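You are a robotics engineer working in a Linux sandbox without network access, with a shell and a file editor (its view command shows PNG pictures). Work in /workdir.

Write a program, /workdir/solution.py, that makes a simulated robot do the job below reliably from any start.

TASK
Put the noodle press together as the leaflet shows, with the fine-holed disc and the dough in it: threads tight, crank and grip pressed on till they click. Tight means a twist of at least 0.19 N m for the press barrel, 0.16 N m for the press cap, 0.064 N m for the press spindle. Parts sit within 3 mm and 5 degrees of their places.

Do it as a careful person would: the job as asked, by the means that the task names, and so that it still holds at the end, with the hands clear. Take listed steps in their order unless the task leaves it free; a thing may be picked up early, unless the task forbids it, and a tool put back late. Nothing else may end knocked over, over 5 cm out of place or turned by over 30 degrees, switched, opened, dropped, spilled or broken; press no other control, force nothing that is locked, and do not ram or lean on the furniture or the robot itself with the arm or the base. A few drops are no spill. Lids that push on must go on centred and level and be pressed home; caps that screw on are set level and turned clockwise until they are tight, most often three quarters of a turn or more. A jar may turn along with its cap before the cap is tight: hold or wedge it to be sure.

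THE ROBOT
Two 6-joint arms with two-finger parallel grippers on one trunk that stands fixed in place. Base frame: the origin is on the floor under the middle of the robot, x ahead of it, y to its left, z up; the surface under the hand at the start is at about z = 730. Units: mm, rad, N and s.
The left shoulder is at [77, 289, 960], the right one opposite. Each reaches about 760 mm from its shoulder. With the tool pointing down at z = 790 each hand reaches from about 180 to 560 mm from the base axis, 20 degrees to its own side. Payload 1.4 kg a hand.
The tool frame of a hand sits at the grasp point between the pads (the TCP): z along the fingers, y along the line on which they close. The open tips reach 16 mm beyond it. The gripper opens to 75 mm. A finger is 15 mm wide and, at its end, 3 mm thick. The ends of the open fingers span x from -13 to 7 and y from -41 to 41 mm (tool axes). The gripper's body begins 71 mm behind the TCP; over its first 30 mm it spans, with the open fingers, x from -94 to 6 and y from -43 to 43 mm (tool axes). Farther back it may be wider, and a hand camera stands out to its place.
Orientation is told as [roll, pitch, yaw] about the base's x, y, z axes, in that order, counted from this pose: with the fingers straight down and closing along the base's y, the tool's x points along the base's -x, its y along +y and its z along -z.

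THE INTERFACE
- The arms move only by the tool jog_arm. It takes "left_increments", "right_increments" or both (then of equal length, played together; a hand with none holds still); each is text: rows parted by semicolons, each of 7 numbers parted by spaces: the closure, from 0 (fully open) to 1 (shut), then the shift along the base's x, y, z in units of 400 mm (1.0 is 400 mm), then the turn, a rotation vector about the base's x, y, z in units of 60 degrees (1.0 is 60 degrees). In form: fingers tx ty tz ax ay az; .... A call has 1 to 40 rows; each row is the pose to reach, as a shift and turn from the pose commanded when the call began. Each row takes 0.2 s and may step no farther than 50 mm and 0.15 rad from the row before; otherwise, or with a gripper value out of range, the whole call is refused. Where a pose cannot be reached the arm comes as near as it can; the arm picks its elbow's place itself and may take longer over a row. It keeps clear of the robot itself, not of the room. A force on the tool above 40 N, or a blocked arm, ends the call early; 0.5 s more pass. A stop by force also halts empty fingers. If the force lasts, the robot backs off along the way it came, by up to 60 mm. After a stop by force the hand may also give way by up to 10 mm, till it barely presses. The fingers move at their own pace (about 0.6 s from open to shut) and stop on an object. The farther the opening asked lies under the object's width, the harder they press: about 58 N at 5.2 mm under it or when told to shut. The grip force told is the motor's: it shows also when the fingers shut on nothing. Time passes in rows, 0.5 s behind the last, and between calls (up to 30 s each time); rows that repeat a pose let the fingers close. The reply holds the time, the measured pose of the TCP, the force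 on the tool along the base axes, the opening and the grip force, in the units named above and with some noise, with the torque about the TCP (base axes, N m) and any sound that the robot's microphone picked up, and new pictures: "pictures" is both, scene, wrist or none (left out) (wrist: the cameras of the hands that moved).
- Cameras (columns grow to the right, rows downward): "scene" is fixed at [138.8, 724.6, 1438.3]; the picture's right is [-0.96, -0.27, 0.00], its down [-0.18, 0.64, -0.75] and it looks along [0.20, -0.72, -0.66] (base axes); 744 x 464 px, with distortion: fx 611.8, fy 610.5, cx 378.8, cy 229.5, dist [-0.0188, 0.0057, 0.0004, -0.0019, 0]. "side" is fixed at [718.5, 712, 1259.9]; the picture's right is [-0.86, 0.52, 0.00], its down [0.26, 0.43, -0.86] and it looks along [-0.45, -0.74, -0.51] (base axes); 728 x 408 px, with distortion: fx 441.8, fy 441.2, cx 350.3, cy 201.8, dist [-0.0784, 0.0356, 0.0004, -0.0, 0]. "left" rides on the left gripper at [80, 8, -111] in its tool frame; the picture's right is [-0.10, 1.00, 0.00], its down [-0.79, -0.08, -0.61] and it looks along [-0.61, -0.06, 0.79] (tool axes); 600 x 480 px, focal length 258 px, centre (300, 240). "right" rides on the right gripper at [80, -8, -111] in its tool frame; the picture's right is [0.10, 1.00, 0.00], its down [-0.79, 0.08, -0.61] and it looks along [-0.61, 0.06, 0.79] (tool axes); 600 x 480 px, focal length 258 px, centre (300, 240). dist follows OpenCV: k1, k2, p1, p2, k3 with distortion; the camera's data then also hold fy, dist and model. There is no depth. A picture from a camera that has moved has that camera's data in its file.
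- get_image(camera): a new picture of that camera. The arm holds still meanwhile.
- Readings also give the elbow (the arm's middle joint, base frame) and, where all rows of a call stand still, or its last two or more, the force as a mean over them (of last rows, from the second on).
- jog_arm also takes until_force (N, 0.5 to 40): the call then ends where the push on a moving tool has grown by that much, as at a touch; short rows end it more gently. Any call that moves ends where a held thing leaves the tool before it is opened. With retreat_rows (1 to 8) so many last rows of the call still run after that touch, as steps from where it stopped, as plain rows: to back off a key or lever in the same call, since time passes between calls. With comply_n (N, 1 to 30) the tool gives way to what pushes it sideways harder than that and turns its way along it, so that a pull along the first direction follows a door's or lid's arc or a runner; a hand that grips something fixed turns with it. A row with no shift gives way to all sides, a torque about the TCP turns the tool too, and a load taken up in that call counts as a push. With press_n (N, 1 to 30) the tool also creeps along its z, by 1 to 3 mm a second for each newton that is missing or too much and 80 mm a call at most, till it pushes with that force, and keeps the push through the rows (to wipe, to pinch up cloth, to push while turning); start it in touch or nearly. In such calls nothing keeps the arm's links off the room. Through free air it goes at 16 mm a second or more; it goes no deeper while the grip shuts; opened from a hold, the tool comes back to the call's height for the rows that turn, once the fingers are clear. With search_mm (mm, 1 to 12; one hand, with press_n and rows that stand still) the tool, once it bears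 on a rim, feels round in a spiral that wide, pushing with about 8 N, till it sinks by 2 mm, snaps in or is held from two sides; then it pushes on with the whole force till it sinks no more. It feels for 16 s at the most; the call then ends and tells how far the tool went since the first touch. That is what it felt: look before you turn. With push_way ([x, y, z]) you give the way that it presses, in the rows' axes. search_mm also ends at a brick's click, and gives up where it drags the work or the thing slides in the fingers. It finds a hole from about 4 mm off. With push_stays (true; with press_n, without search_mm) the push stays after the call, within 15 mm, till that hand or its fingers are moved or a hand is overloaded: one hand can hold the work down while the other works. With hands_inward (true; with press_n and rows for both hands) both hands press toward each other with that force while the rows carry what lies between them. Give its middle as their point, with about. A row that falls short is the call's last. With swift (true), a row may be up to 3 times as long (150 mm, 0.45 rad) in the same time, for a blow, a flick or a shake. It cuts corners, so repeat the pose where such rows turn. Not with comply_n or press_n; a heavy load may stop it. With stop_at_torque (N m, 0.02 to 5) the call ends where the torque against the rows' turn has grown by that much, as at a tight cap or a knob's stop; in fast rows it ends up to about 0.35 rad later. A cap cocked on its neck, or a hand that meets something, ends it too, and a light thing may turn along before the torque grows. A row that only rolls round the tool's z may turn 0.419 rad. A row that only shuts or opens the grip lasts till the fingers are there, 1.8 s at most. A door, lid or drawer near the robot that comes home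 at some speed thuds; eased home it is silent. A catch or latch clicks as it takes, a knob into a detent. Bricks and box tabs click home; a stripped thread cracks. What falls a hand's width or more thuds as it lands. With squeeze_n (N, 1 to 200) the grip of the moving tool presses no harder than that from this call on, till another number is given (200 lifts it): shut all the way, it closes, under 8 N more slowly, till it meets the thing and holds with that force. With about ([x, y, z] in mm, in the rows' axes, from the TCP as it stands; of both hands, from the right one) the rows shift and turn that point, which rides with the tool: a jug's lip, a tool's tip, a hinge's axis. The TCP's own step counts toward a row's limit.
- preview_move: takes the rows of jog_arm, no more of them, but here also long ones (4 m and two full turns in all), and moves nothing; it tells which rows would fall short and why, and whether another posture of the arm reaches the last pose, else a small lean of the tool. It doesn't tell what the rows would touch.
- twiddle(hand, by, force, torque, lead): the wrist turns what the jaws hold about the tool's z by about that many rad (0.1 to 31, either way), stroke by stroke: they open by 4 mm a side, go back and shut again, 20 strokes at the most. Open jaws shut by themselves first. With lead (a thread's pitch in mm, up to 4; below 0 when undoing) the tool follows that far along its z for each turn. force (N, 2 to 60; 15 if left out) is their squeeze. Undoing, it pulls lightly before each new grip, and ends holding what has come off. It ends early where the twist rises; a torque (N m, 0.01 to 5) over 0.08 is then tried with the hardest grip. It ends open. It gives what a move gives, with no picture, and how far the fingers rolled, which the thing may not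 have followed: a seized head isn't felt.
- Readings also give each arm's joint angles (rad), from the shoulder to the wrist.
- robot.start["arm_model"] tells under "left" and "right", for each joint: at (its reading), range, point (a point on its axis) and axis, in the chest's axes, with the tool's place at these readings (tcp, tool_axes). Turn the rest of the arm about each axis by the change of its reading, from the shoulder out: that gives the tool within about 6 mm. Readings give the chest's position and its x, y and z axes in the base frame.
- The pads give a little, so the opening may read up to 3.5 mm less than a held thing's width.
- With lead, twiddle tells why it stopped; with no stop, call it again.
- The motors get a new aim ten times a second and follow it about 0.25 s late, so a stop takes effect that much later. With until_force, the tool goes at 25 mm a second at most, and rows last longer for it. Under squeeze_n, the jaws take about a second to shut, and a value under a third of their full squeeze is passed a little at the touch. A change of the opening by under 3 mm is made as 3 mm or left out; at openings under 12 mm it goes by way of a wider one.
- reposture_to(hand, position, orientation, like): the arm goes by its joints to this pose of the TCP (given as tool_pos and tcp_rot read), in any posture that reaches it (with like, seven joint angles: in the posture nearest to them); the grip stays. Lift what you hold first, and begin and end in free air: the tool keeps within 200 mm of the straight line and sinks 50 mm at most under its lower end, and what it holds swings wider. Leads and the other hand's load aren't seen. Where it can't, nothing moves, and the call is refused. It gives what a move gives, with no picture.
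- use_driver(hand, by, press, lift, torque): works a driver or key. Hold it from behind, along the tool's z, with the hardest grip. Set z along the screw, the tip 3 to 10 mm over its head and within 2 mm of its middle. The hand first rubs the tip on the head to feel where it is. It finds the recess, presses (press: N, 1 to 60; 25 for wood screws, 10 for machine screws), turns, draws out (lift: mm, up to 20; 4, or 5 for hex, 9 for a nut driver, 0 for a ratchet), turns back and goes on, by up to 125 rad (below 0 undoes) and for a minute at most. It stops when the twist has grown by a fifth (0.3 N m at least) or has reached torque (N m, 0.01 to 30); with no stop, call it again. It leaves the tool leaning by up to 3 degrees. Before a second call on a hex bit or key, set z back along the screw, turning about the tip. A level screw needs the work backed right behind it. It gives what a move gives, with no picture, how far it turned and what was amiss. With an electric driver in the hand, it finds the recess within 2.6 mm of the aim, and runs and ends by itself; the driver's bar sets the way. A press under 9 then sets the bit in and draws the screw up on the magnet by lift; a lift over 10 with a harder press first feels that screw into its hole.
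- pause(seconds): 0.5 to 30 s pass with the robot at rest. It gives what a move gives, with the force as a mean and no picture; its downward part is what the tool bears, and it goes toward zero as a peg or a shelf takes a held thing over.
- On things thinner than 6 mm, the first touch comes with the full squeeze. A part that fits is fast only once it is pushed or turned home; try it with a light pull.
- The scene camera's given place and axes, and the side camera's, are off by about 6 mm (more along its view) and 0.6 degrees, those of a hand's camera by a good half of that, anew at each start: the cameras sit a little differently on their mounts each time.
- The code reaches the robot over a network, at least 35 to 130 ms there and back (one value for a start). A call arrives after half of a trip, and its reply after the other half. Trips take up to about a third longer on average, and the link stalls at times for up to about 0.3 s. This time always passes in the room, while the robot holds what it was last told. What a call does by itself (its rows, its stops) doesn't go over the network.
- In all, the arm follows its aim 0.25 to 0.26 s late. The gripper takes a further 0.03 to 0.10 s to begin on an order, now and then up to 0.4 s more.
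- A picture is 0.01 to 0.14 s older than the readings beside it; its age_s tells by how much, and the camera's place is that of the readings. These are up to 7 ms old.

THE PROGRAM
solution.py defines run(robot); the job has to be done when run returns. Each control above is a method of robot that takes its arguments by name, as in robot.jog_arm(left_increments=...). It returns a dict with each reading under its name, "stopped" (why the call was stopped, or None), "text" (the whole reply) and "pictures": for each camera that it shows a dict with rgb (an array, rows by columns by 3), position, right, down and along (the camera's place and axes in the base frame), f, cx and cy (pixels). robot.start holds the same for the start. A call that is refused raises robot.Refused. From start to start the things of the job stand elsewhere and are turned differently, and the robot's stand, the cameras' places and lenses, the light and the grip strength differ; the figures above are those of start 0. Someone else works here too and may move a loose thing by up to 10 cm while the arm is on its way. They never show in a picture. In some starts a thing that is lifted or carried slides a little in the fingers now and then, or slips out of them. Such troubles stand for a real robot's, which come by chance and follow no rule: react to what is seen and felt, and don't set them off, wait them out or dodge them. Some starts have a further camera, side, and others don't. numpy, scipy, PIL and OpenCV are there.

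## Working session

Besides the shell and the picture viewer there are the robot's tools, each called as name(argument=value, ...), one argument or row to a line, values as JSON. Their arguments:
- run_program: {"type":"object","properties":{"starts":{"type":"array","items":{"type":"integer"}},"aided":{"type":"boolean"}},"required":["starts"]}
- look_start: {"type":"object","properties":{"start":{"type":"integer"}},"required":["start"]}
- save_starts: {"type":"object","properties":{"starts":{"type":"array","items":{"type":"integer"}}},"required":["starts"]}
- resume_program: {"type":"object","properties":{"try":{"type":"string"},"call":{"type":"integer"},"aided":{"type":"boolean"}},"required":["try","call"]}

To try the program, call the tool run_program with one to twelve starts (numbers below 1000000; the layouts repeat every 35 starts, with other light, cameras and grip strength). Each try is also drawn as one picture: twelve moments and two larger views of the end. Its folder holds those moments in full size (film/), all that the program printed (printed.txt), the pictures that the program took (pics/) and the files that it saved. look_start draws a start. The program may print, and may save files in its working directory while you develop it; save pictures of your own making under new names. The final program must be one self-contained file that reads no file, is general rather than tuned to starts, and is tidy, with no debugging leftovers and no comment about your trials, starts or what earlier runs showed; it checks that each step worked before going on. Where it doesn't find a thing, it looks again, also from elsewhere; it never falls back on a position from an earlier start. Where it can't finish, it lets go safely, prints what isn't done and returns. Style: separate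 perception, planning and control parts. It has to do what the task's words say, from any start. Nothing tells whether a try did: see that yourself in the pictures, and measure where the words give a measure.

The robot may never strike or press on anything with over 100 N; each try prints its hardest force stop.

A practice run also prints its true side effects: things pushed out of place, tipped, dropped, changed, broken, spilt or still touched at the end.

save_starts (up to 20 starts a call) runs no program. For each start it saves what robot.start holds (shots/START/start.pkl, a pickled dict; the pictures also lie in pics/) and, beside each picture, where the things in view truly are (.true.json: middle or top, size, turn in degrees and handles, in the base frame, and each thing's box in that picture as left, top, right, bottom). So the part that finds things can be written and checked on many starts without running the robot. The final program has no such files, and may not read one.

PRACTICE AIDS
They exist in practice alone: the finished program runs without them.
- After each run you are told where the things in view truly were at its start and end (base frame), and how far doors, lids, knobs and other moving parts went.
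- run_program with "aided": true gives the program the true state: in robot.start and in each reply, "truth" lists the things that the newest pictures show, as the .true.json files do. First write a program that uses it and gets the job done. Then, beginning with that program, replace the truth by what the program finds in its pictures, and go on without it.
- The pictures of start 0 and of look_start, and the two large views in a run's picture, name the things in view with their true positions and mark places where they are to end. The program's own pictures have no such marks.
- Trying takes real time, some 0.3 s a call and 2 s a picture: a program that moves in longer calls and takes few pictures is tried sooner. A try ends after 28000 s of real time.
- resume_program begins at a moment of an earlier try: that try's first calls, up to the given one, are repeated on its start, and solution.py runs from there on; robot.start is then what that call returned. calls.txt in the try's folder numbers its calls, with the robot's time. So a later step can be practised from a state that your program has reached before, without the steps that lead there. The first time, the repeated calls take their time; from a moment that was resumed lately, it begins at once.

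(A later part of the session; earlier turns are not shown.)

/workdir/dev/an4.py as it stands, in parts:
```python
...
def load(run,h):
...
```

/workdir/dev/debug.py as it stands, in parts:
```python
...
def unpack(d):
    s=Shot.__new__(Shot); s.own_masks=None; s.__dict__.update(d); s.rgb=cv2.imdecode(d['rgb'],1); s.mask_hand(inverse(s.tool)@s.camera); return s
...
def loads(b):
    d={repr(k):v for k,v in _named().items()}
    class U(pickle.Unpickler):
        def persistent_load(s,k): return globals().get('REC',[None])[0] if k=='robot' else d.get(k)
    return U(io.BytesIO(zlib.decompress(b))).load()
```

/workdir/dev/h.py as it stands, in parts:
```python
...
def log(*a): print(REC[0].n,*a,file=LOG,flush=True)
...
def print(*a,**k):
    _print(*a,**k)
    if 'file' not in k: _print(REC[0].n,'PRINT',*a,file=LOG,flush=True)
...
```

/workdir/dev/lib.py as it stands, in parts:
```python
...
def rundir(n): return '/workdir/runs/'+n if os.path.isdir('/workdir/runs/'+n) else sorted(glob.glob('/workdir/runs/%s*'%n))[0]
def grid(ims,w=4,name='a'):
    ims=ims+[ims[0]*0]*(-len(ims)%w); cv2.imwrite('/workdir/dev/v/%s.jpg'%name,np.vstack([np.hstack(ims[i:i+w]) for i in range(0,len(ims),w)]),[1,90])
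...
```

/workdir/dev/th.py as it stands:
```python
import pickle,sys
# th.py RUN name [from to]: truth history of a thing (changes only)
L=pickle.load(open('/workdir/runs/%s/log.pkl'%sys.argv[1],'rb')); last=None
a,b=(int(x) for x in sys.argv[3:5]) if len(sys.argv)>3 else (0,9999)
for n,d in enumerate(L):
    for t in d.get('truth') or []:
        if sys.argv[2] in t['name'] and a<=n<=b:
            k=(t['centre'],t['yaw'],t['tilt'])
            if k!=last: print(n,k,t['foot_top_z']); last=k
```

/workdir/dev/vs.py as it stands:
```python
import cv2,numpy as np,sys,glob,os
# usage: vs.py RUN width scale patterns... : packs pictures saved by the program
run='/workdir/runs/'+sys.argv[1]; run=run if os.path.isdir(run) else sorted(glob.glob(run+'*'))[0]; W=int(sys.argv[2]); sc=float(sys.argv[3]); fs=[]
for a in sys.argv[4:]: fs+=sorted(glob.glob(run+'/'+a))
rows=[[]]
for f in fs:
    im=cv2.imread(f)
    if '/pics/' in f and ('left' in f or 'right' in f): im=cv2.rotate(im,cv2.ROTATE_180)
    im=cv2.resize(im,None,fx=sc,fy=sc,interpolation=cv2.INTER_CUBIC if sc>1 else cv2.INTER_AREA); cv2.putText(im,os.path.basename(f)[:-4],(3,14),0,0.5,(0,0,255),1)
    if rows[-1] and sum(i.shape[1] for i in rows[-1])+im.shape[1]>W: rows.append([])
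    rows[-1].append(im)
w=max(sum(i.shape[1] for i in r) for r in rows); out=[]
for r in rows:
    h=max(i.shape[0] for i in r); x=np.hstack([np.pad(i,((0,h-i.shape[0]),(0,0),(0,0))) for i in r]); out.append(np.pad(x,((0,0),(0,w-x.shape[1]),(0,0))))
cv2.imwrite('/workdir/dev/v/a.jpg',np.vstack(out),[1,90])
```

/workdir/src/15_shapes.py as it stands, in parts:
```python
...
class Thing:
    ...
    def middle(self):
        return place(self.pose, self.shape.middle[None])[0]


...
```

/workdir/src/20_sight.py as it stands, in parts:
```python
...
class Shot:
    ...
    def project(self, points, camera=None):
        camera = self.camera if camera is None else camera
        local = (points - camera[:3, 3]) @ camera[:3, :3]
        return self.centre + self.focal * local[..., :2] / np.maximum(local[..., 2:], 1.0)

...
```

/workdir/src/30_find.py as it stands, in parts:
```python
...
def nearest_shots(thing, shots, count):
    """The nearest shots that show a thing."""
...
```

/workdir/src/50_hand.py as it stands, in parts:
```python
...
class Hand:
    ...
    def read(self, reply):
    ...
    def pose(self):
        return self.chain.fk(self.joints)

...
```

```bash
cd /workdir && cat > dev/j6.py <<'E'
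import pickle,sys,numpy as np
L=pickle.load(open('/workdir/runs/%s/log.pkl'%sys.argv[1],'rb')); a,b=int(sys.argv[2]),int(sys.argv[3])
for n in range(a,b+1):
    d=L[n]
    if 'right_joint angles' in d:
        print(n,np.round(d['right_joint angles'],3)[[0,1,3,4,5,6]],'yaw',np.round(d['right_tcp_rot'][2],3),'T',d['right_wrist_torque'],'w',d['right_grip_width'],d['right_gripper_force'],'| L T',d['left_wrist_torque'],d['left_ft_force'],d['left_grip_width'],d['left_gripper_force'])
E
python3 dev/j6.py 036_start31 529 556; grep -n "^53[3-5]\|^ *53[3-5]" runs/036_start31/calls.txt | cut -c1-400
```

```text
529 [0.518 0.215 2.059 0.845 1.602 0.4  ] yaw 0.121 T [0.03, 0.05, -0.01] w 73.2 0.1 | L T [0.05, -0.03, -0.1] [0.0, 1.1, 2.7] 18.0 50.8
530 [0.52  0.209 2.068 0.838 1.599 0.4  ] yaw 0.12 T [0.04, 0.05, -0.02] w 57.5 19.6 | L T [-0.12, -0.03, -0.07] [-0.4, 1.9, 2.7] 18.0 51.3
531 [0.445 0.161 2.131 0.827 1.604 0.925] yaw -0.48 T [-0.25, 0.09, -0.14] w 57.5 19.8 | L T [0.1, -0.07, 0.06] [0.2, -0.9, 0.6] 18.0 51.4
532 [0.445 0.161 2.131 0.827 1.604 0.925] yaw -0.482 T [-0.24, 0.09, -0.08] w 57.2 49.7 | L T [-0.02, -0.06, 0.05] [-0.6, 0.4, -1.0] 18.0 51.6
533 [0.44  0.157 2.135 0.826 1.607 0.951] yaw -0.511 T [-0.22, 0.12, 0.27] w 57.2 49.1 | L T [0.17, 0.15, -0.16] [0.5, -0.7, -0.4] 18.0 51.2
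534 [0.44  0.154 2.136 0.826 1.607 0.965] yaw -0.525 T [-0.06, 0.11, 0.26] w 57.2 50.3 | L T [-0.02, 0.1, -0.15] [0.1, 0.0, -1.3] 18.0 50.9
535 [0.44  0.155 2.136 0.827 1.607 0.972] yaw -0.534 T [-0.04, 0.06, 0.32] w 57.2 48.8 | L T [0.1, 0.17, -0.17] [0.6, -0.1, -0.5] 18.0 51.0
536 [0.436 0.152 2.14  0.826 1.607 0.99 ] yaw -0.553 T [-0.17, 0.12, 0.28] w 57.2 49.6 | L T [0.05, 0.11, -0.19] [0.8, 0.3, 0.0] 18.0 51.0
537 [0.435 0.147 2.147 0.822 1.607 1.005] yaw -0.571 T [-0.42, 0.29, 0.26] w 57.2 49.0 | L T [0.27, 0.01, -0.28] [0.3, 1.2, 0.6] 18.0 51.4
538 [0.435 0.141 2.15  0.822 1.609 1.021] yaw -0.587 T [-0.29, 0.27, 0.23] w 57.2 48.8 | L T [0.25, -0.02, -0.25] [0.1, -0.7, 1.2] 18.0 51.1
539 [0.435 0.138 2.155 0.82  1.609 1.037] yaw -0.604 T [-0.33, 0.29, 0.3] w 57.2 49.0 | L T [0.26, 0.01, -0.22] [0.7, -0.1, 0.9] 18.0 51.3
540 [0.429 0.136 2.159 0.819 1.609 1.054] yaw -0.627 T [0.01, 0.03, 0.04] w 73.2 0.0 | L T [-0.16, 0.06, 0.02] [0.0, 0.2, -0.3] 18.0 51.5
541 [0.527 0.232 2.046 0.867 1.59  0.361] yaw 0.166 T [-0.06, 0.02, -0.05] w 73.2 0.0 | L T [-0.14, 0.07, 0.03] [-0.1, -0.5, -1.6] 18.0 51.3
543 [0.517 0.209 2.066 0.843 1.606 0.398] yaw 0.119 T [0.03, 0.04, 0.03] w 73.2 0.1 | L T [-0.16, 0.02, 0.05] [0.3, -1.4, -0.7] 18.0 51.1
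544 [0.518 0.209 2.066 0.84  1.602 0.4  ] yaw 0.119 T [-0.05, 0.04, 0.1] w 57.4 19.4 | L T [-0.05, -0.01, -0.07] [0.2, -0.2, -0.7] 18.0 50.9
545 [0.503 0.201 2.077 0.834 1.604 0.499] yaw 0.004 T [-0.24, 0.05, -0.24] w 56.6 22.9 | L T [0.06, -0.02, 0.13] [-0.4, -1.4, -0.1] 18.0 51.2
546 [0.504 0.201 2.077 0.834 1.604 0.499] yaw 0.004 T [-0.16, 0.02, -0.19] w 56.4 50.3 | L T [-0.01, -0.03, 0.08] [0.2, -0.1, 0.4] 18.0 50.5
547 [0.499 0.199 2.077 0.836 1.606 0.51 ] yaw -0.011 T [-0.16, -0.03, 0.26] w 56.3 49.7 | L T [0.1, 0.1, -0.14] [-0.2, -1.0, 0.1] 18.0 51.2
548 [0.497 0.199 2.077 0.834 1.606 0.513] yaw -0.016 T [-0.25, 0.06, 0.26] w 56.4 50.0 | L T [0.12, 0.12, -0.14] [0.5, -1.4, 0.1] 18.0 50.9
549 [0.497 0.199 2.079 0.834 1.606 0.513] yaw -0.016 T [-0.2, 0.02, 0.36] w 56.4 49.5 | L T [0.13, 0.12, -0.16] [0.4, -0.9, 0.0] 18.0 51.2
550 [0.497 0.197 2.079 0.834 1.607 0.517] yaw -0.019 T [-0.11, 0.08, 0.29] w 56.4 50.4 | L T [0.11, 0.07, -0.17] [-0.1, 0.3, -0.5] 18.0 51.3
551 [0.497 0.197 2.079 0.836 1.607 0.517] yaw -0.019 T [-0.13, 0.05, 0.25] w 56.4 49.9 | L T [0.08, 0.07, -0.13] [0.7, -1.4, 0.2] 18.0 51.4
552 [0.497 0.197 2.079 0.834 1.607 0.517] yaw -0.021 T [-0.15, 0.05, 0.25] w 56.4 49.8 | L T [0.1, 0.1, -0.17] [0.2, -1.6, -0.4] 18.0 51.0
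553 [0.497 0.197 2.079 0.834 1.607 0.517] yaw -0.021 T [-0.13, 0.05, 0.31] w 56.4 49.7 | L T [0.1, 0.1, -0.13] [0.6, 0.6, -0.1] 18.0 50.2
554 [0.487 0.192 2.082 0.836 1.611 0.541] yaw -0.054 T [0.02, -0.01, 0.08] w 73.4 0.0 | L T [-0.15, 0.07, 0.04] [0.9, -0.1, -0.5] 18.0 51.0
555 [0.534 0.234 2.049 0.867 1.593 0.344] yaw 0.192 T [0.0, -0.03, -0.03] w 73.4 0.0 | L T [-0.11, 0.04, 0.04] [0.5, -0.5, -1.7] 18.0 51.2
533:533 930.1 s jog_arm
534:534 931.5 s jog_arm
535:535 932.9 s jog_arm
```

```bash
cd /workdir && cat dev/lib.py | head -80; cat dev/cat.sh; ls runs/036_start31/pics | tail -5; python3 dev/th.py 036_start31 grip | head; python3 dev/th.py 036_start31 block | head -3
```

```text
import sys,glob,pickle,os,json,time
sys.path.insert(0,'/workdir/dev')
for _f in sorted(glob.glob('/workdir/src/*.py')): exec(compile(open(_f).read(),_f,'exec'),globals())
np.set_printoptions(precision=2,suppress=True,linewidth=200)
exec(open('/workdir/dev/debug.py').read())
def rundir(n): return '/workdir/runs/'+n if os.path.isdir('/workdir/runs/'+n) else sorted(glob.glob('/workdir/runs/%s*'%n))[0]
def grid(ims,w=4,name='a'):
    ims=ims+[ims[0]*0]*(-len(ims)%w); cv2.imwrite('/workdir/dev/v/%s.jpg'%name,np.vstack([np.hstack(ims[i:i+w]) for i in range(0,len(ims),w)]),[1,90])
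class FakeRobot:
    Refused=Exception
def offline(run,mark):
    import base64,zlib
    st=pickle.loads(zlib.decompress(base64.b64decode(open(rundir(run)+'/state_%s.txt'%mark).read())))
    cal=Calibration(st['start']); cal.errors=st['errors']; cal.board=st['board']; room=Room(cal)
    for n,P in st['P'].items(): room.things[n]=Thing(SHAPES[n.split('#')[0]],P)
    gp=GraspPlanner(room); room.postures=dict(gp.parked); return cal,room,gp
def survey(s):
    D=pickle.load(open(glob.glob('/workdir/runs/01[678]_start%d/survey.pkl'%s)[0],'rb'))
    cal=Calibration(D['start']); cal.errors=D['errors']; cal.board=D['board']; cal.shots=[unpack(x) for x in D['shots']]
    T=D['truth']; c=T['blue parts board']['centre']; B=pose([*cal.board[:2],0],turn(cal.board[2]*Z))@pose([-c[0],-c[1],0])
    D['C']={n:place(B,np.array([t['centre']]))[0] for n,t in T.items()}; D['B']=B
    D['C2']={n:place(B,np.array([t['centre']]))[0] for n,t in D.get('truth2',T).items()}
    return cal,D
def found(s):
    out=[]
    for n,P,k,t,sc in pickle.load(open('/workdir/dev/found/%d.pkl'%s,'rb')): r=LOOKS[n][1][k]; out.append(Sighting(r.shape(n),P,n,r,t,sc))
    return out
def job_at(run,mark):
    import base64
    return loads(base64.b64decode(open(rundir(run)+'/state_%s.txt'%mark).read()))[1]
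def fits(run):
    f=open(rundir(run)+'/fits.pkls','rb')
    while True:
        try: yield loads(pickle.load(f))
        except EOFError: return
#!/bin/bash
# cat.sh "RUN glob glob" "RUN glob" ... : stacks pictures of several runs into dev/v/a.jpg
cd /workdir; set -f; k=0; for a in "$@"; do set -- $a; r=$1; shift; python3 dev/vs.py $r ${WD:-1600} ${SC:-1} "$@"; cp dev/v/a.jpg /tmp/c$k.jpg; k=$((k+1)); done
python3 -c "
import cv2,numpy as np
L=[cv2.imread('/tmp/c%d.jpg'%i) for i in range($k)]; w=max(x.shape[1] for x in L)
cv2.imwrite('dev/v/a.jpg',np.vstack([np.pad(x,((0,0),(0,w-x.shape[1]),(0,0))) for x in L]),[1,90])"
961_right.png
975_right.json
975_right.png
990_right.json
990_right.png
0 ([524.0, -447.0, 753.0], 175.0, 88) [741.0, 765.0]
49 ([520.0, -447.0, 753.0], 175.0, 88) [741.0, 765.0]
142 ([514.0, -443.0, 753.0], 93.0, 87) [737.0, 768.0]
184 ([515.0, -443.0, 753.0], 93.0, 87) [737.0, 768.0]
844 ([516.0, -443.0, 753.0], 93.0, 87) [737.0, 768.0]
1079 ([516.0, -443.0, 753.0], 94.0, 87) [737.0, 768.0]
1385 ([517.0, -443.0, 753.0], 94.0, 87) [737.0, 768.0]
1981 ([517.0, -443.0, 753.0], 95.0, 87) [737.0, 768.0]
1987 ([517.0, -443.0, 753.0], 94.0, 87) [737.0, 768.0]
1988 ([517.0, -443.0, 753.0], 95.0, 87) [737.0, 768.0]
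```

```bash
cd /workdir && python3 - <<'E'
import cv2,numpy as np,glob
fs=sorted(glob.glob('runs/036_start31/film/*')); print([f.split('/')[-1] for f in fs])
a=cv2.imread('shots/31/pics/000_right.png') if False else None
print(glob.glob('shots/31/*'), glob.glob('shots/31/pics/*'))
import json
f=[x for x in glob.glob('shots/31/**/*true.json',recursive=True)]
seen={}
for x in f:
    d=json.load(open(x))
    for t in (d if isinstance(d,list) else d.get('things',d.get('truth',[]))): seen[t['name']]=t
for n,t in seen.items(): print(n,{k:t[k] for k in t if k in('centre','middle','size','yaw','turn','tilt')})
E
```

```text
['00_0s.png', '01_108s.png', '02_201s.png', '03_417s.png', '04_793s.png', '05_1085s.png', '06_1481s.png', '07_1823s.png', '08_2484s.png', '09_3384s.png', '10_3752s.png', '11_4215s.png']
['shots/31/start.pkl', 'shots/31/pics'] ['shots/31/pics/000_scene.png', 'shots/31/pics/000_left.json', 'shots/31/pics/000_left.png', 'shots/31/pics/000_side.true.json', 'shots/31/pics/000_scene.json', 'shots/31/pics/000_scene.true.json', 'shots/31/pics/000_right.true.json', 'shots/31/pics/000_right.png', 'shots/31/pics/000_left.true.json', 'shots/31/pics/000_side.json', 'shots/31/pics/000_right.json', 'shots/31/pics/000_side.png']
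fine-holed disc {'centre': [329.0, 135.0, 753.0], 'size': [49.0, 49.0, 2.0], 'yaw': -90.0, 'tilt': 0}
dough roll {'centre': [639.0, -14.0, 753.0], 'size': [41.0, 41.0, 82.0], 'yaw': -112.0, 'tilt': 85}
press piston {'centre': [364.0, -105.0, 754.0], 'size': [43.0, 43.0, 24.0], 'yaw': 104.0, 'tilt': 0}
press barrel {'centre': [592.0, -420.0, 767.0], 'size': [50.0, 50.0, 110.0], 'yaw': 166.0, 'tilt': 90}
press cap {'centre': [461.0, -306.0, 757.0], 'size': [58.0, 58.0, 30.0], 'yaw': -143.0, 'tilt': 0}
press spindle {'centre': [509.0, -410.0, 801.0], 'size': [22.0, 22.0, 119.0], 'yaw': -90.0, 'tilt': 0}
press crank {'centre': [399.0, -415.0, 764.0], 'size': [69.0, 19.0, 28.0], 'yaw': -90.0, 'tilt': 0}
wooden crank grip {'centre': [524.0, -447.0, 753.0], 'size': [23.0, 23.0, 35.0], 'yaw': 175.0, 'tilt': 88}
star disc {'centre': [329.0, 50.0, 753.0], 'size': [49.0, 49.0, 2.0], 'yaw': -90.0, 'tilt': 0}
ribbon disc {'centre': [329.0, 220.0, 753.0], 'size': [49.0, 48.0, 2.0], 'yaw': -90.0, 'tilt': 0}
press ring {'centre': [459.0, -90.0, 751.0], 'size': [162.0, 62.0, 19.0], 'yaw': -90.0, 'tilt': 0}
blue parts board {'centre': [419.0, -120.0, 753.0], 'size': [860.0, 360.0, 47.0], 'yaw': -90.0, 'tilt': 0}
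```

```bash
cd /workdir/dev && cat > t8.py <<'E'
from lib import *
run=sys.argv[1]; n=sys.argv[2]; name=sys.argv[3]
shots,names,things,bp,truth=loads(open(rundir(run)+'/stock%s.pkl'%n,'rb').read())
shots=[unpack(x) for x in shots]
t=things.get(name) 
print(t.middle,t.pose[:3,2], list(things))
ims=[]
for s in nearest_shots(t,shots,4):
    c=s.project(t.middle[None])[0].astype(int); im=cv2.cvtColor(s.rgb,cv2.COLOR_RGB2BGR); im=np.pad(im,((100,100),(100,100),(0,0)))
    ims.append(cv2.resize(im[c[1]+20:c[1]+180,c[0]+20:c[0]+180],None,fx=2.5,fy=2.5,interpolation=cv2.INTER_CUBIC))
grid(ims,4)
E
OMP_NUM_THREADS=1 python3 t8.py 036_start31 2725 grip
```

```text
[ 509.62 -449.09  751.85] [ 1.   -0.09  0.  ] ['spare disc 1', 'spare disc 2', 'grip', 'ring', "disc's support", "spindle's support", "crank's support"]
```

View /workdir/dev/v/a.jpg

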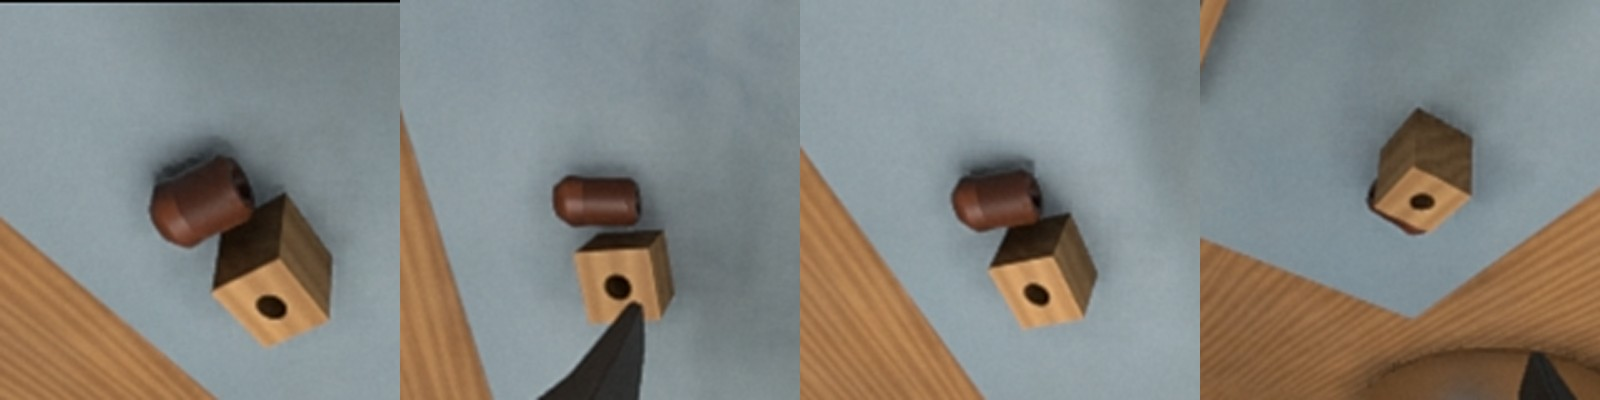

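```bash
cd /workdir && grep -nE "MARK (crank|grip)|PRINT|plan crank|stock|fit crank|picked" runs/036_start24/log.txt | tail -24 | sed -E 's/\{.spare disc 1.*(.crank.: [^)]*\)).*/\1/' | cut -c1-200; python3 dev/th.py 036_start24 "press crank" | tail; ls runs/036_start24/*crank*.jpg
```

```text
233:462 picked right pos [ 409.3 -132.7  787.4] F [-0.1  0.  -3.6] T [ 0.05 -0.06  0.01] w 57.0 gf 57.3 [] cap [405, -133, 786] y-85 t0 [770, 801]
307:583 picked right pos [ 559.1 -458.9  887.6] F [-1.5  0.2 -2.7] T [-0.04 -0.1   0.  ] w 20.8 gf 56.6 [] spindle [553, -460, 844] y-90 t2 [784, 904]
402:673 MARK crank t 1198 wall 1709
403:673 plan crank [('right', 10, 11, 10, [344, -225, 968], 1)]
404:676    fit crank [ 0.3  0.3 -0.7] [ 0.   0.1 -1.2] m 0.67 s 1.00
405:681    fit crank [-1.4 -0.   1.4] [ 0.7 -1.4 -0.4] m 0.69 s 1.00
406:681    fit crank [-3.4 -0.   4. ] [ 0.1 -1.5 -0.4] m 0.68 s 1.00
407:681 picked right pos [ 456.2 -438.1  799.3] F [-1.2  0.1 -1.8] T [ 0.   -0.02  0.05] w 17.8 gf 57.3 [] crank [448, -465, 793] y-91 t0 [779, 807]
408:682 PRINT Trouble with the crank: the right hand was stopped (the crank slipped out).
411:729 stock missing [] 'crank': ([457, -460, 759], 0.98)
412:729 plan crank [('right', 20, 12, 10, [344, -224, 968], 1)]
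413:731    fit crank [ 7.2  7.8 -0.2] [-0.  -0.   1.9] m 0.34 s 1.00
414:731    fit crank [ 7.9 16.3 -0. ] [ 0.  -0.   1.7] m 0.33 s 1.00
415:731 PRINT Trouble with the crank: the crank is not where it was.
418:774 stock missing [] 'crank': ([459, -462, 760], 1.05)
419:774 plan crank [('right', 20, 12, 10, [344, -224, 968], 1)]
420:776    fit crank [-6.  -6.5 -0.1] [ 0.  -0.   0.5] m 0.35 s 1.00
421:776    fit crank [-6.  -6.3 -0.1] [-0.  -0.   0.5] m 0.35 s 1.00
422:776 PRINT Trouble with the crank: the crank is not where it was.
425:819 stock missing [] 'crank': ([457, -460, 760], 1.09)
426:819 plan crank [('right', 20, 12, 10, [344, -225, 968], 1)]
427:821    fit crank [-0.5  2.9  0.2] [-0.  -0.   1.2] m 0.42 s 1.00
428:821    fit crank [ 0.7 30.  -0.4] [-0.1 -0.  -4.7] m 0.34 s 1.00
429:821 PRINT Trouble with the crank: the crank is not where it was.
0 ([449.0, -465.0, 764.0], -90.0, 0) [750.0, 778.0]
503 ([449.0, -466.0, 764.0], -90.0, 0) [750.0, 778.0]
679 ([449.0, -466.0, 764.0], -91.0, 0) [750.0, 778.0]
680 ([448.0, -465.0, 793.0], -91.0, 0) [779.0, 807.0]
682 ([456.0, -391.0, 760.0], -94.0, 7) [742.0, 778.0]
runs/036_start24/v676_crank.jpg
runs/036_start24/v681_crank.jpg
runs/036_start24/v731_crank.jpg
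runs/036_start24/v776_crank.jpg
runs/036_start24/v821_crank.jpg
```

```bash
cd /workdir && WD=1800 dev/cat.sh "036_start24 v676_crank.jpg v731_crank.jpg v776_crank.jpg"; python3 - <<'E'
import pickle
L=pickle.load(open('/workdir/runs/036_start24/log.pkl','rb'))
for n in range(682,len(L)):
    for t in L[n].get('truth') or []:
        if 'press crank' in t['name']: print(n,t['centre'],t['yaw'],t['tilt'],end='; ')
E
cat src/15_shapes.py | sed -n 120,210p
```

```text
682 [456.0, -391.0, 760.0] -94.0 7; 683 [456.0, -391.0, 760.0] -94.0 7; 684 [456.0, -391.0, 760.0] -94.0 7; 685 [456.0, -391.0, 760.0] -94.0 7; 686 [456.0, -391.0, 760.0] -94.0 7; 687 [456.0, -391.0, 760.0] -94.0 7; 688 [456.0, -391.0, 760.0] -94.0 7; 689 [456.0, -391.0, 760.0] -94.0 7; 690 [456.0, -391.0, 760.0] -94.0 7; 691 [456.0, -391.0, 760.0] -94.0 7; 692 [456.0, -391.0, 760.0] -94.0 7; 693 [456.0, -391.0, 760.0] -94.0 7; 694 [456.0, -391.0, 760.0] -94.0 7; 695 [456.0, -391.0, 760.0] -94.0 7; 696 [456.0, -391.0, 760.0] -94.0 7; 697 [456.0, -391.0, 760.0] -94.0 7; 698 [456.0, -391.0, 760.0] -94.0 7; 699 [456.0, -391.0, 760.0] -94.0 7; 700 [456.0, -391.0, 760.0] -94.0 7; 701 [456.0, -391.0, 760.0] -94.0 7; 702 [456.0, -391.0, 760.0] -94.0 7; 703 [456.0, -391.0, 760.0] -94.0 7; 704 [456.0, -391.0, 760.0] -94.0 7; 705 [456.0, -391.0, 760.0] -94.0 7; 706 [456.0, -391.0, 760.0] -94.0 7; 707 [456.0, -391.0, 760.0] -94.0 7; 708 [456.0, -391.0, 760.0] -94.0 7; 709 [456.0, -391.0, 760.0] -94.0 7; 710 [456.0, -391.0, 760.0] -94.0 7; 711 [456.0, -391.0, 760.0] -94.0 7; 712 [456.0, -391.0, 760.0] -94.0 7; 713 [456.0, -391.0, 760.0] -94.0 7; 714 [456.0, -391.0, 760.0] -94.0 7; 715 [456.0, -391.0, 760.0] -94.0 7; 716 [456.0, -391.0, 760.0] -94.0 7; 717 [456.0, -391.0, 760.0] -94.0 7; 718 [456.0, -391.0, 760.0] -94.0 7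; 719 [456.0, -391.0, 760.0] -94.0 7; 720 [456.0, -391.0, 760.0] -94.0 7; 721 [456.0, -391.0, 760.0] -94.0 7; 722 [456.0, -391.0, 760.0] -94.0 7; 723 [456.0, -391.0, 760.0] -94.0 7; 724 [456.0, -391.0, 760.0] -94.0 7; 725 [456.0, -391.0, 760.0] -94.0 7; 726 [456.0, -391.0, 760.0] -94.0 7; 727 [456.0, -391.0, 760.0] -94.0 7; 728 [456.0, -391.0, 760.0] -94.0 7; 729 [456.0, -391.0, 760.0] -94.0 7; 730 [456.0, -391.0, 760.0] -94.0 7; 731 [456.0, -391.0, 760.0] -94.0 7; 732 [456.0, -391.0, 760.0] -94.0 7; 733 [456.0, -391.0, 760.0] -94.0 7; 734 [456.0, -391.0, 760.0] -94.0 7; 735 [456.0, -391.0, 760.0] -94.0 7; 736 [456.0, -391.0, 760.0] -94.0 7; 737 [456.0, -391.0, 760.0] -94.0 7; 738 [456.0, -391.0, 760.0] -94.0 7; 739 [456.0, -391.0, 760.0] -94.0 7; 740 [456.0, -391.0, 760.0] -94.0 7; 741 [456.0, -391.0, 760.0] -94.0 7; 742 [456.0, -391.0, 760.0] -94.0 7; 743 [456.0, -391.0, 760.0] -94.0 7; 744 [456.0, -391.0, 760.0] -94.0 7; 745 [456.0, -391.0, 760.0] -94.0 7; 746 [456.0, -391.0, 760.0] -94.0 7; 747 [456.0, -391.0, 760.0] -94.0 7; 748 [456.0, -391.0, 760.0] -94.0 7; 749 [456.0, -391.0, 760.0] -94.0 7; 750 [456.0, -391.0, 760.0] -94.0 7; 751 [456.0, -391.0, 760.0] -94.0 7; 752 [456.0, -391.0, 760.0] -94.0 7; 753 [456.0, -391.0, 760.0] -94.0 7; 754 [456.0, -391.0, 760.0] -94.0 7; 755 [456.0, -391.0, 760.0] -94.0 7; 756 [456.0, -391.0, 760.0] -94.0 7; 757 [456.0, -391.0, 760.0] -94.0 7; 758 [456.0, -391.0, 760.0] -94.0 7; 759 [456.0, -391.0, 760.0] -94.0 7; 760 [456.0, -391.0, 760.0] -94.0 7; 761 [456.0, -391.0, 760.0] -94.0 7; 762 [456.0, -391.0, 760.0] -94.0 7; 763 [456.0, -391.0, 760.0] -94.0 7; 764 [456.0, -391.0, 760.0] -94.0 7; 765 [456.0, -391.0, 760.0] -94.0 7; 766 [456.0, -391.0, 760.0] -94.0 7; 767 [456.0, -391.0, 760.0] -94.0 7; 768 [456.0, -391.0, 760.0] -94.0 7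; 769 [456.0, -391.0, 760.0] -94.0 7; 770 [456.0, -391.0, 760.0] -94.0 7; 771 [456.0, -391.0, 760.0] -94.0 7; 772 [456.0, -391.0, 760.0] -94.0 7; 773 [456.0, -391.0, 760.0] -94.0 7; 774 [456.0, -391.0, 760.0] -94.0 7; 775 [456.0, -391.0, 760.0] -94.0 7; 776 [456.0, -391.0, 760.0] -94.0 7; 777 [456.0, -391.0, 760.0] -94.0 7; 778 [456.0, -391.0, 760.0] -94.0 7; 779 [456.0, -391.0, 760.0] -94.0 7; 780 [456.0, -391.0, 760.0] -94.0 7; 781 [456.0, -391.0, 760.0] -94.0 7; 782 [456.0, -391.0, 760.0] -94.0 7; 783 [456.0, -391.0, 760.0] -94.0 7; 784 [456.0, -391.0, 760.0] -94.0 7; 785 [456.0, -391.0, 760.0] -94.0 7; 786 [456.0, -391.0, 760.0] -94.0 7; 787 [456.0, -391.0, 760.0] -94.0 7; 788 [456.0, -391.0, 760.0] -94.0 7; 789 [456.0, -391.0, 760.0] -94.0 7; 790 [456.0, -391.0, 760.0] -94.0 7; 791 [456.0, -391.0, 760.0] -94.0 7; 792 [456.0, -391.0, 760.0] -94.0 7; 793 [456.0, -391.0, 760.0] -94.0 7; 794 [456.0, -391.0, 760.0] -94.0 7; 795 [456.0, -391.0, 760.0] -94.0 7; 796 [456.0, -391.0, 760.0] -94.0 7; 797 [456.0, -391.0, 760.0] -94.0 7; 798 [456.0, -391.0, 760.0] -94.0 7; 799 [456.0, -391.0, 760.0] -94.0 7; 800 [456.0, -391.0, 760.0] -94.0 7; 801 [456.0, -391.0, 760.0] -94.0 7; 802 [456.0, -391.0, 760.0] -94.0 7; 803 [456.0, -391.0, 760.0] -94.0 7; 804 [456.0, -391.0, 760.0] -94.0 7; 805 [456.0, -391.0, 760.0] -94.0 7; 806 [456.0, -391.0, 760.0] -94.0 7; 807 [456.0, -391.0, 760.0] -94.0 7; 808 [456.0, -391.0, 760.0] -94.0 7; 809 [456.0, -391.0, 760.0] -94.0 7; 810 [456.0, -391.0, 760.0] -94.0 7; 811 [456.0, -391.0, 760.0] -94.0 7; 812 [456.0, -391.0, 760.0] -94.0 7; 813 [456.0, -391.0, 760.0] -94.0 7; 814 [456.0, -391.0, 760.0] -94.0 7; 815 [456.0, -391.0, 760.0] -94.0 7; 816 [456.0, -391.0, 760.0] -94.0 7; 817 [456.0, -391.0, 760.0] -94.0 7; 818 [456.0, -391.0, 760.0] -94.0 7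; 819 [456.0, -391.0, 760.0] -94.0 7; 820 [456.0, -391.0, 760.0] -94.0 7; 821 [456.0, -391.0, 760.0] -94.0 7;             return solid.distance((points - solid.at[:3, 3]) @ np.linalg.inv(solid.at[:3, :3]).T)

        out = np.min([to(solid) for solid in self.solids], 0)
        for hole in self.holes:
            out = np.maximum(out, -to(hole))
        return out

    @cached_property
    def probes(self):
        """Points spread through the shape, and points in a shell round it."""
        stride = max(2.5, self.radius / 12)
        cells = np.stack(np.meshgrid(*[np.arange(a - 12, b + 12, stride) for a, b in zip(self.corners.min(0), self.corners.max(0))]), -1).reshape(-1, 3)
        cells += np.random.default_rng(0).uniform(0, stride, cells.shape)
        distance, planes = self.distance(cells), ConvexHull(self.corners).equations
        inner, shell = cells[distance < 0], cells[(distance > 3) & (distance < 9) & ((cells @ planes[:, :3].T + planes[:, 3]).max(1) > 3)]
        return inner[::len(inner) // 200 + 1], shell[::len(shell) // 200 + 1]

    def blocks(self, starts, ways, lengths):
        """Which of the rays pass through the shape within their lengths."""
        hit = np.zeros(len(starts), bool)
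        middle = np.sum((self.middle - starts) * ways, 1)
        along = np.maximum(0, middle - self.radius)
        last = np.minimum(lengths, middle + self.radius)
        live = np.flatnonzero(along < last)
        while len(live):
            room = self.distance(starts[live] + along[live, None] * ways[live])
            hit[live[room < -0.2]] = True
            along[live] += np.maximum(room, 0.8)
            live = live[(room >= -0.2) & (along[live] < last[live])]
        return hit

    def edges(self, eye, step):
        """Edges in sight from eye: points, their normals across the view, whether on the outline, and whether of steel.

        On the outline the normal points away from the shape.
        """
        points, tangents, steel = [], [], []
        for solid in self.solids + tuple(self.holes):
            p, t = solid.edges(place(np.linalg.inv(solid.at), eye[None])[0], step)
            points.append(place(solid.at, p))
            tangents.append(t @ solid.at[:3, :3].T)
            steel += [solid.steel] * len(p)
        points, tangents = np.vstack(points), np.vstack(tangents)
        ways = unit(eye - points)
        seen = np.abs(self.distance(points)) < 0.4
        seen &= ~self.blocks(points + 0.5 * ways, ways, np.inf)
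        points, ways = points[seen], ways[seen]
        normals = unit(np.cross(tangents[seen], ways))
        eyes = np.tile(eye, (len(points), 1))
        covered = [self.blocks(eyes, unit(points + sign * 0.7 * normals - eye), np.inf) for sign in (1, -1)]
        normals[covered[0] & ~covered[1]] *= -1
        return points, normals, covered[0] != covered[1], np.array(steel)[seen]


@dataclass
class Thing:
    shape: Shape
    pose: np.ndarray
    support = None
    tilted = False

    @property
    def middle(self):
        return place(self.pose, self.shape.middle[None])[0]


BOARD_TOP, TABLE_TOP = 742.0, 730.0
BOARD_HALF = np.array([180.0, 430.0])
ALONG_X = pose(rotation=turn(np.pi / 2 * Y))

# Each part's frame has its origin in the middle of its underside and z up, as the leaflet draws it.
SHAPES = {
    "ring": Shape(Lathe([(19, 0), (29.3, 0), (30.5, 1.3), (30.5, 19), (26.8, 19), (25.3, 16.5), (25.3, 5.5), (19, 5.5)]),
                  Block([29, -5.5, 5], [46, 5.5, 14]),
                  Lathe([(0, 46), (7.5, 46), (9.5, 60), (9.5, 121), (7, 131), (0, 131)], pose([0, 0, 9.5]) @ ALONG_X)),
    "disc": Shape(Lathe([(0, 0), (24.5, 0), (24.5, 2.3), (0, 2.3)])),
    "barrel": Shape(Lathe([(22, 0), (25, 0), (25, 110), (23.7, 110), (22, 107)])),
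    "dough": Shape(Lathe([(0, 0), (18.3, 0), (20.5, 2.5), (20.5, 79.5), (18.3, 82), (0, 82)])),
    "piston": Shape(Lathe([(0, 0), (20, 0), (21.3, 1.5), (21.3, 11.5), (8, 11.5), (8, 24), (0, 24)])),
    "cap": Shape(Lathe([(25.5, 0), (28.6, 0), (28.6, 12), (27, 15), (11.8, 15), (11.8, 30), (7.2, 30), (5.6, 27), (5.6, 11), (25.5, 11)])),
    "spindle": Shape(Lathe([(0, 0), (5, 0), (5, 97), (10.6, 97), (10.6, 109), (0, 109)]),
                     Block([-4.5, -4.5, 109], [4.5, 4.5, 117]), Block([-3.4, -3.4, 118.6], [3.4, 3.4, 119]), steel=True),
    "post": Shape(Lathe([(0, 0), (12.5, 0), (12.5, 10), (0, 10)])),
    "bar": Shape(Block([-13, -3.5, 0], [55, 3.5, 8])),
    "block": Shape(Block([-16, -16, 0], [16, 16, 35])),
    "crank": Shape(Block([-9.5, -9.5, 0], [9.5, 9.5, 10.5]), Block([9, -5.8, 0], [59.5, 5.8, 6]),
                   Lathe([(0, 6), (4, 6), (4, 25), (2.7, 28), (0, 28)], pose([53, 0, 0])),
                   holes=[Block([-4.9, -4.9, -0.01], [4.9, 4.9, 10.51])], steel=True),
    "grip": Shape(Lathe([(4.5, 0), (8, 0), (10.3, 3), (10.3, 21.5), (11.2, 29), (6.8, 35), (0, 35), (0, 23), (4.5, 23)])),
}
SHAPES["press"] = SHAPES["ring"].joined(SHAPES["barrel"], pose(7.3 * Z))
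```

View /workdir/dev/v/a.jpg

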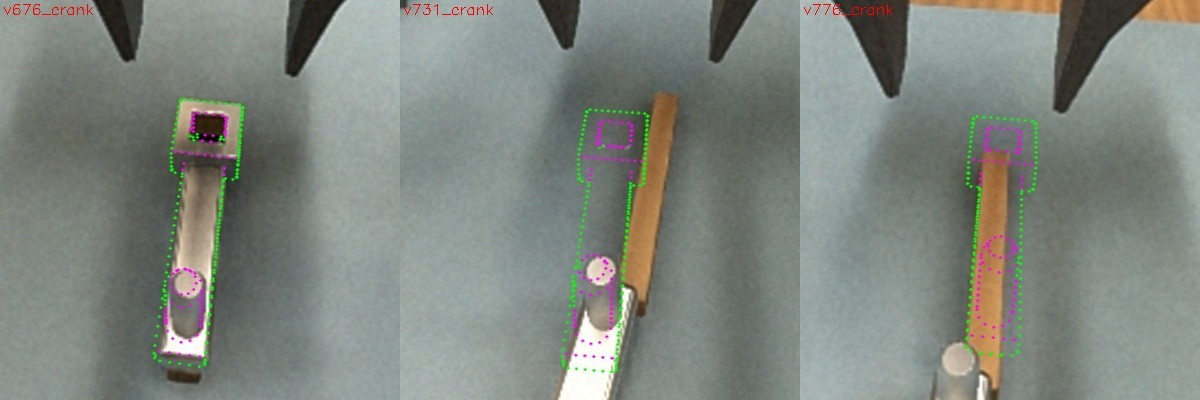

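```bash
cd /workdir && grep -E "MARK dough|PRINT|plan dough|fit dough|picked.*dough|set down" runs/036_start11/log.txt | cut -c1-200 | head -30; python3 dev/th.py 036_start11 "dough" | head -20; ls runs/036_start11/*dough*.jpg
```

```text
57 set down [ 457. -202.  767.]
69 set down [ 281. -131.  742.]
284 MARK dough t 490 wall 778
284 plan dough [('left', -90, 71, 5, [396, 300, 762], 0), ('left', 45, 70, 6, [283, -139, 851], 1)]
286    fit dough [-3.6 -0.1 -1.8] [-0.1  1.7 -0.2] m 0.82 s 1.00
291    fit dough [-1.3 -0.3  0.4] [ 0.  -3.1 -1.2] m 0.37 s 0.78
291    fit dough [-1.3 -0.4 -2.8] [-0.  -8.2 -1.1] m 0.38 s 0.74
291 picked left pos [602.4  91.6 786.1] F [ 0.4  0.  -0.4] T [-0.01 -0.03  0.  ] w 35.4 gf 0.1 [] dough [633, 65, 766] y110 t59 [721, 812]
293    fit dough [-0.1 -0.   0.2] [ 0.  -0.3 -0.5] m 0.34 s 0.76
293    fit dough [ 0.7 -0.6 -6.8] [ 0.  -5.7 -0.8] m 0.32 s 0.72
296 set down [396. 300. 762.]
296 plan dough [('left', 45, 70, 6, [283, -139, 851], 1)]
298    fit dough [-10.6   4.5  -0. ] [-0.   0.   4.5] m 0.00 s 0.91
298    fit dough [-13.6  25.9  -0. ] [0.  0.  2.8] m 0.01 s 0.84
298 PRINT Trouble with the dough: the dough is not where it was.
343 plan dough [('left', -70, 70, 6, [385, -115, 742], 1), ('right', 20, 70, 6, [282, -139, 851], 1)]
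345    fit dough [11.8 -0.4  0.3] [-0.1 -0.9  0.3] m 0.71 s 1.00
349 PRINT Trouble with the dough: the jaws closed to 35 mm on the dough.
396 plan dough [('left', -90, 71, 5, [431, 302, 762], 0), ('left', 55, 70, 6, [282, -141, 851], 1)]
398    fit dough [ 5.  -3.  -2.4] [-0.  -1.1  0. ] m 0.51 s 1.00
398    fit dough [ 5.6 -2.9 -2.6] [ 0.  -1.3  0. ] m 0.50 s 1.00
402 PRINT Trouble with the dough: the jaws closed to 35 mm on the dough.
449 plan dough [('left', -90, 71, 5, [431, 302, 762], 0), ('left', 55, 70, 6, [281, -141, 851], 1)]
451    fit dough [ 1.4 -4.1 -2.1] [-0.3  1.4 -1.2] m 0.45 s 1.00
451    fit dough [ 2.6 -3.9 -2.6] [-0.2  0.7 -1.3] m 0.47 s 1.00
451 PRINT Trouble with the dough: the dough is not where it was.
496 plan dough [('left', -70, 70, 6, [374, 94, 742], 1), ('right', 20, 70, 6, [282, -140, 851], 1)]
498    fit dough [15.9 -2.  -1.8] [-0.1 -2.4  0.6] m 0.71 s 1.00
498 plan dough [('left', -80, 71, 9, [396, 300, 762], 0), ('left', 45, 70, 6, [282, -140, 851], 1)]
500    fit dough [-0.6  1.2 -3. ] [-0.1 -0.7 -0.1] m 0.68 s 1.00
0 ([640.0, 63.0, 770.0], 113.0, 48) [722.0, 818.0]
289 ([640.0, 62.0, 770.0], 114.0, 48) [721.0, 818.0]
290 ([633.0, 65.0, 766.0], 110.0, 59) [721.0, 812.0]
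292 ([633.0, 77.0, 765.0], 94.0, 60) [725.0, 806.0]
349 ([633.0, 76.0, 765.0], 94.0, 60) [725.0, 806.0]
402 ([633.0, 76.0, 765.0], 94.0, 61) [725.0, 806.0]
runs/036_start11/v286_dough.jpg
runs/036_start11/v291_dough.jpg
runs/036_start11/v293_dough.jpg
runs/036_start11/v298_dough.jpg
runs/036_start11/v345_dough.jpg
runs/036_start11/v398_dough.jpg
runs/036_start11/v451_dough.jpg
runs/036_start11/v498_dough.jpg
runs/036_start11/v500_dough.jpg
runs/036_start11/v552_dough.jpg
runs/036_start11/v554_dough.jpg
```

```bash
cd /workdir && WD=1600 dev/cat.sh "036_start11 v286_dough.jpg v291_dough.jpg v345_dough.jpg v398_dough.jpg v451_dough.jpg v498_dough.jpg v500_dough.jpg v552_dough.jpg"; python3 dev/th.py 036_start11 "board" | head -2;  python3 dev/th.py 036_start11 "leaflet" | head -2; grep -E "^(43|343|396) stock" runs/036_start11/log.txt | sed -E "s/.*('dough': [^)]*\)).*/\1/"
```

```text
0 ([419.0, -20.0, 753.0], -90.0, 0) [730.0, 777.0]
53 ([599.0, -150.0, 396.0], -90.0, 0) [377.0, 414.0]
10 ([758.0, 211.0, 863.0], -92.0, 0) [730.0, 995.0]
349 ([759.0, 211.0, 863.0], -92.0, 0) [730.0, 995.0]
'dough': ([634, 95, 770], 1.44)
'dough': ([625, 109, 762], 1.39)
'dough': ([627, 110, 763], 1.39)
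```

View /workdir/dev/v/a.jpg

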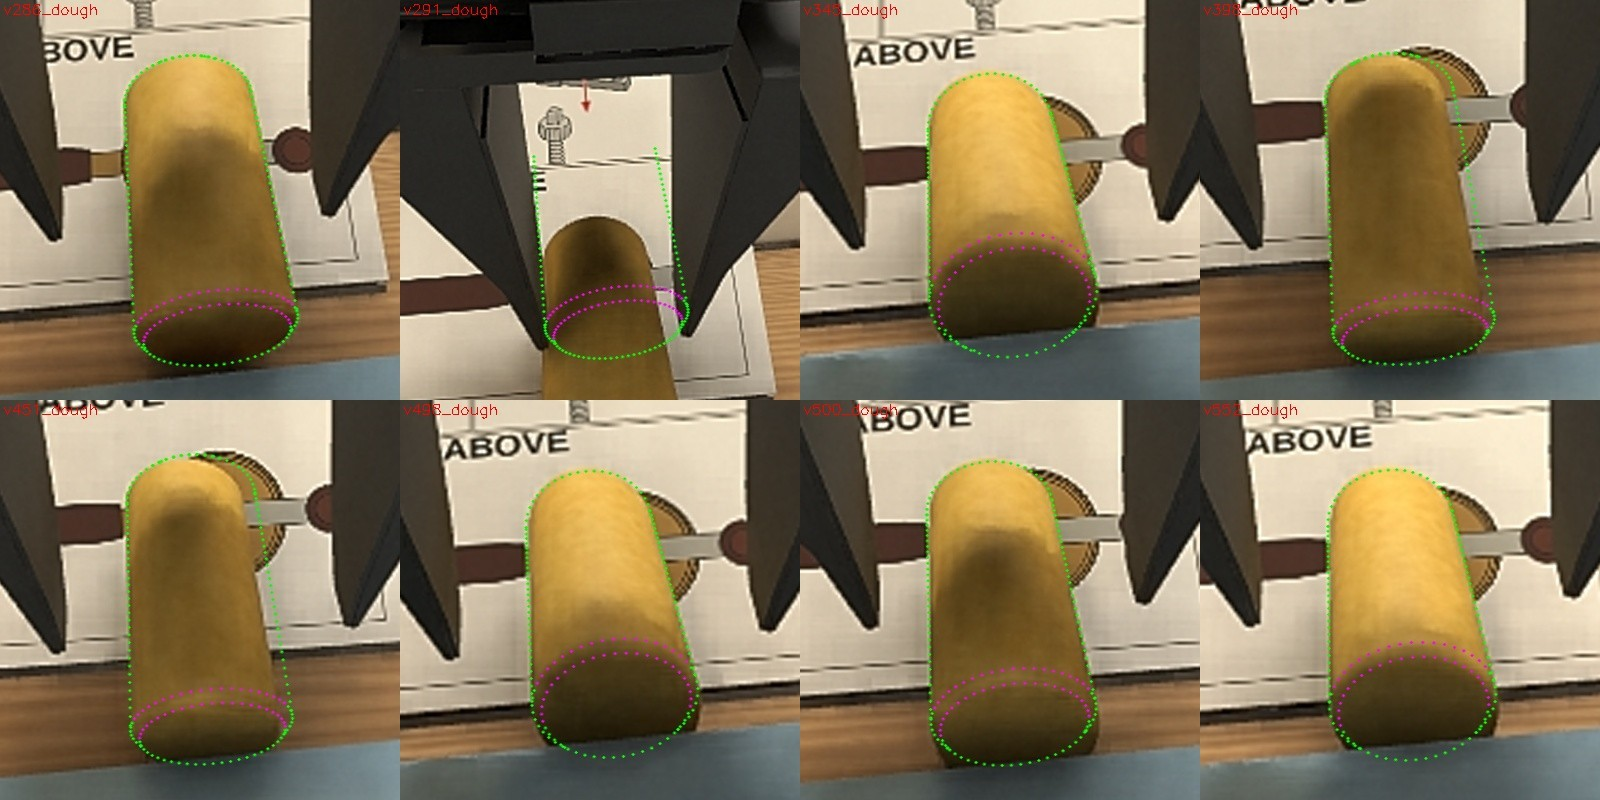

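```bash
cd /workdir && cat > dev/rd.py <<'E'
import pickle,sys,numpy as np
# rd.py RUN side from to [thing]
L=pickle.load(open('/workdir/runs/%s/log.pkl'%sys.argv[1],'rb')); s=sys.argv[2]; a,b=int(sys.argv[3]),int(sys.argv[4])
for n in range(a,min(b+1,len(L))):
    d=L[n]; t=[t for t in d.get('truth') or [] if len(sys.argv)>5 and sys.argv[5] in t['name']]
    if s+'_tool_pos' in d: print(n,d[s+'_tool_pos'],np.round(d[s+'_tcp_rot'],2),'F',d[s+'_ft_force'],'w',d[s+'_grip_width'],d[s+'_gripper_force'],*[(x['centre'],x['yaw'],x['tilt']) for x in t[:1]],(d.get('stopped') or '')[:60])
E
python3 dev/rd.py 036_start11 left 285 292 dough; python3 dev/rd.py 036_start11 left 346 349 dough; grep -A6 "side effects" runs/036_start11/printed.txt | cut -c1-300; ls runs/036_start11/pics | grep -E "^2[89]" | grep png; grep -l "dough" runs/036_start11/*.txt
```

```text
285 [590.2, 55.2, 811.2] [-0.05 -0.83  0.02] F [-5.5, 2.5, 1.2] w 57.1 0.0 ([640.0, 63.0, 770.0], 113.0, 48) 
287 [595.6, 50.1, 789.7] [-0.04 -0.8   0.02] F [-4.9, 2.5, 1.6] w 57.1 0.1 ([640.0, 63.0, 770.0], 113.0, 48) 
288 [610.6, 48.9, 775.0] [-0.03 -0.8   0.01] F [-3.8, 2.0, 0.4] w 57.1 0.0 ([640.0, 63.0, 770.0], 113.0, 48) 
289 [610.5, 48.4, 775.3] [-0.04 -0.79  0.01] F [0.1, 0.1, 0.4] w 35.7 1.3 ([640.0, 62.0, 770.0], 114.0, 48) stopped in row 2 (left hand): the held thing left the tool; 
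290 [609.6, 48.8, 810.7] [-0.04 -0.79  0.01] F [0.4, 0.0, -0.4] w 35.4 0.1 ([633.0, 65.0, 766.0], 110.0, 59) 
292 [418.7, 352.8, 805.6] [ 0.1   0.1  -1.66] F [4.5, -2.2, -2.2] w 35.4 0.1 ([633.0, 77.0, 765.0], 94.0, 60) 
346 [577.5, 64.0, 806.4] [-0.07 -1.    0.05] F [-2.9, 0.9, 1.2] w 57.1 0.1 ([633.0, 77.0, 765.0], 94.0, 60) 
347 [595.7, 65.7, 791.5] [-0.06 -0.99  0.05] F [-3.8, 1.6, 1.6] w 57.1 0.0 ([633.0, 77.0, 765.0], 94.0, 60) 
348 [610.4, 64.9, 776.2] [-0.05 -0.99  0.04] F [-4.6, 2.2, 1.3] w 57.1 0.1 ([633.0, 77.0, 765.0], 94.0, 60) 
349 [610.0, 65.3, 775.6] [-0.05 -0.99  0.04] F [-1.8, 0.8, 1.5] w 35.4 0.7 ([633.0, 76.0, 765.0], 94.0, 60) 
288_right.png
runs/036_start11/log.txt
runs/036_start11/printed.txt
```

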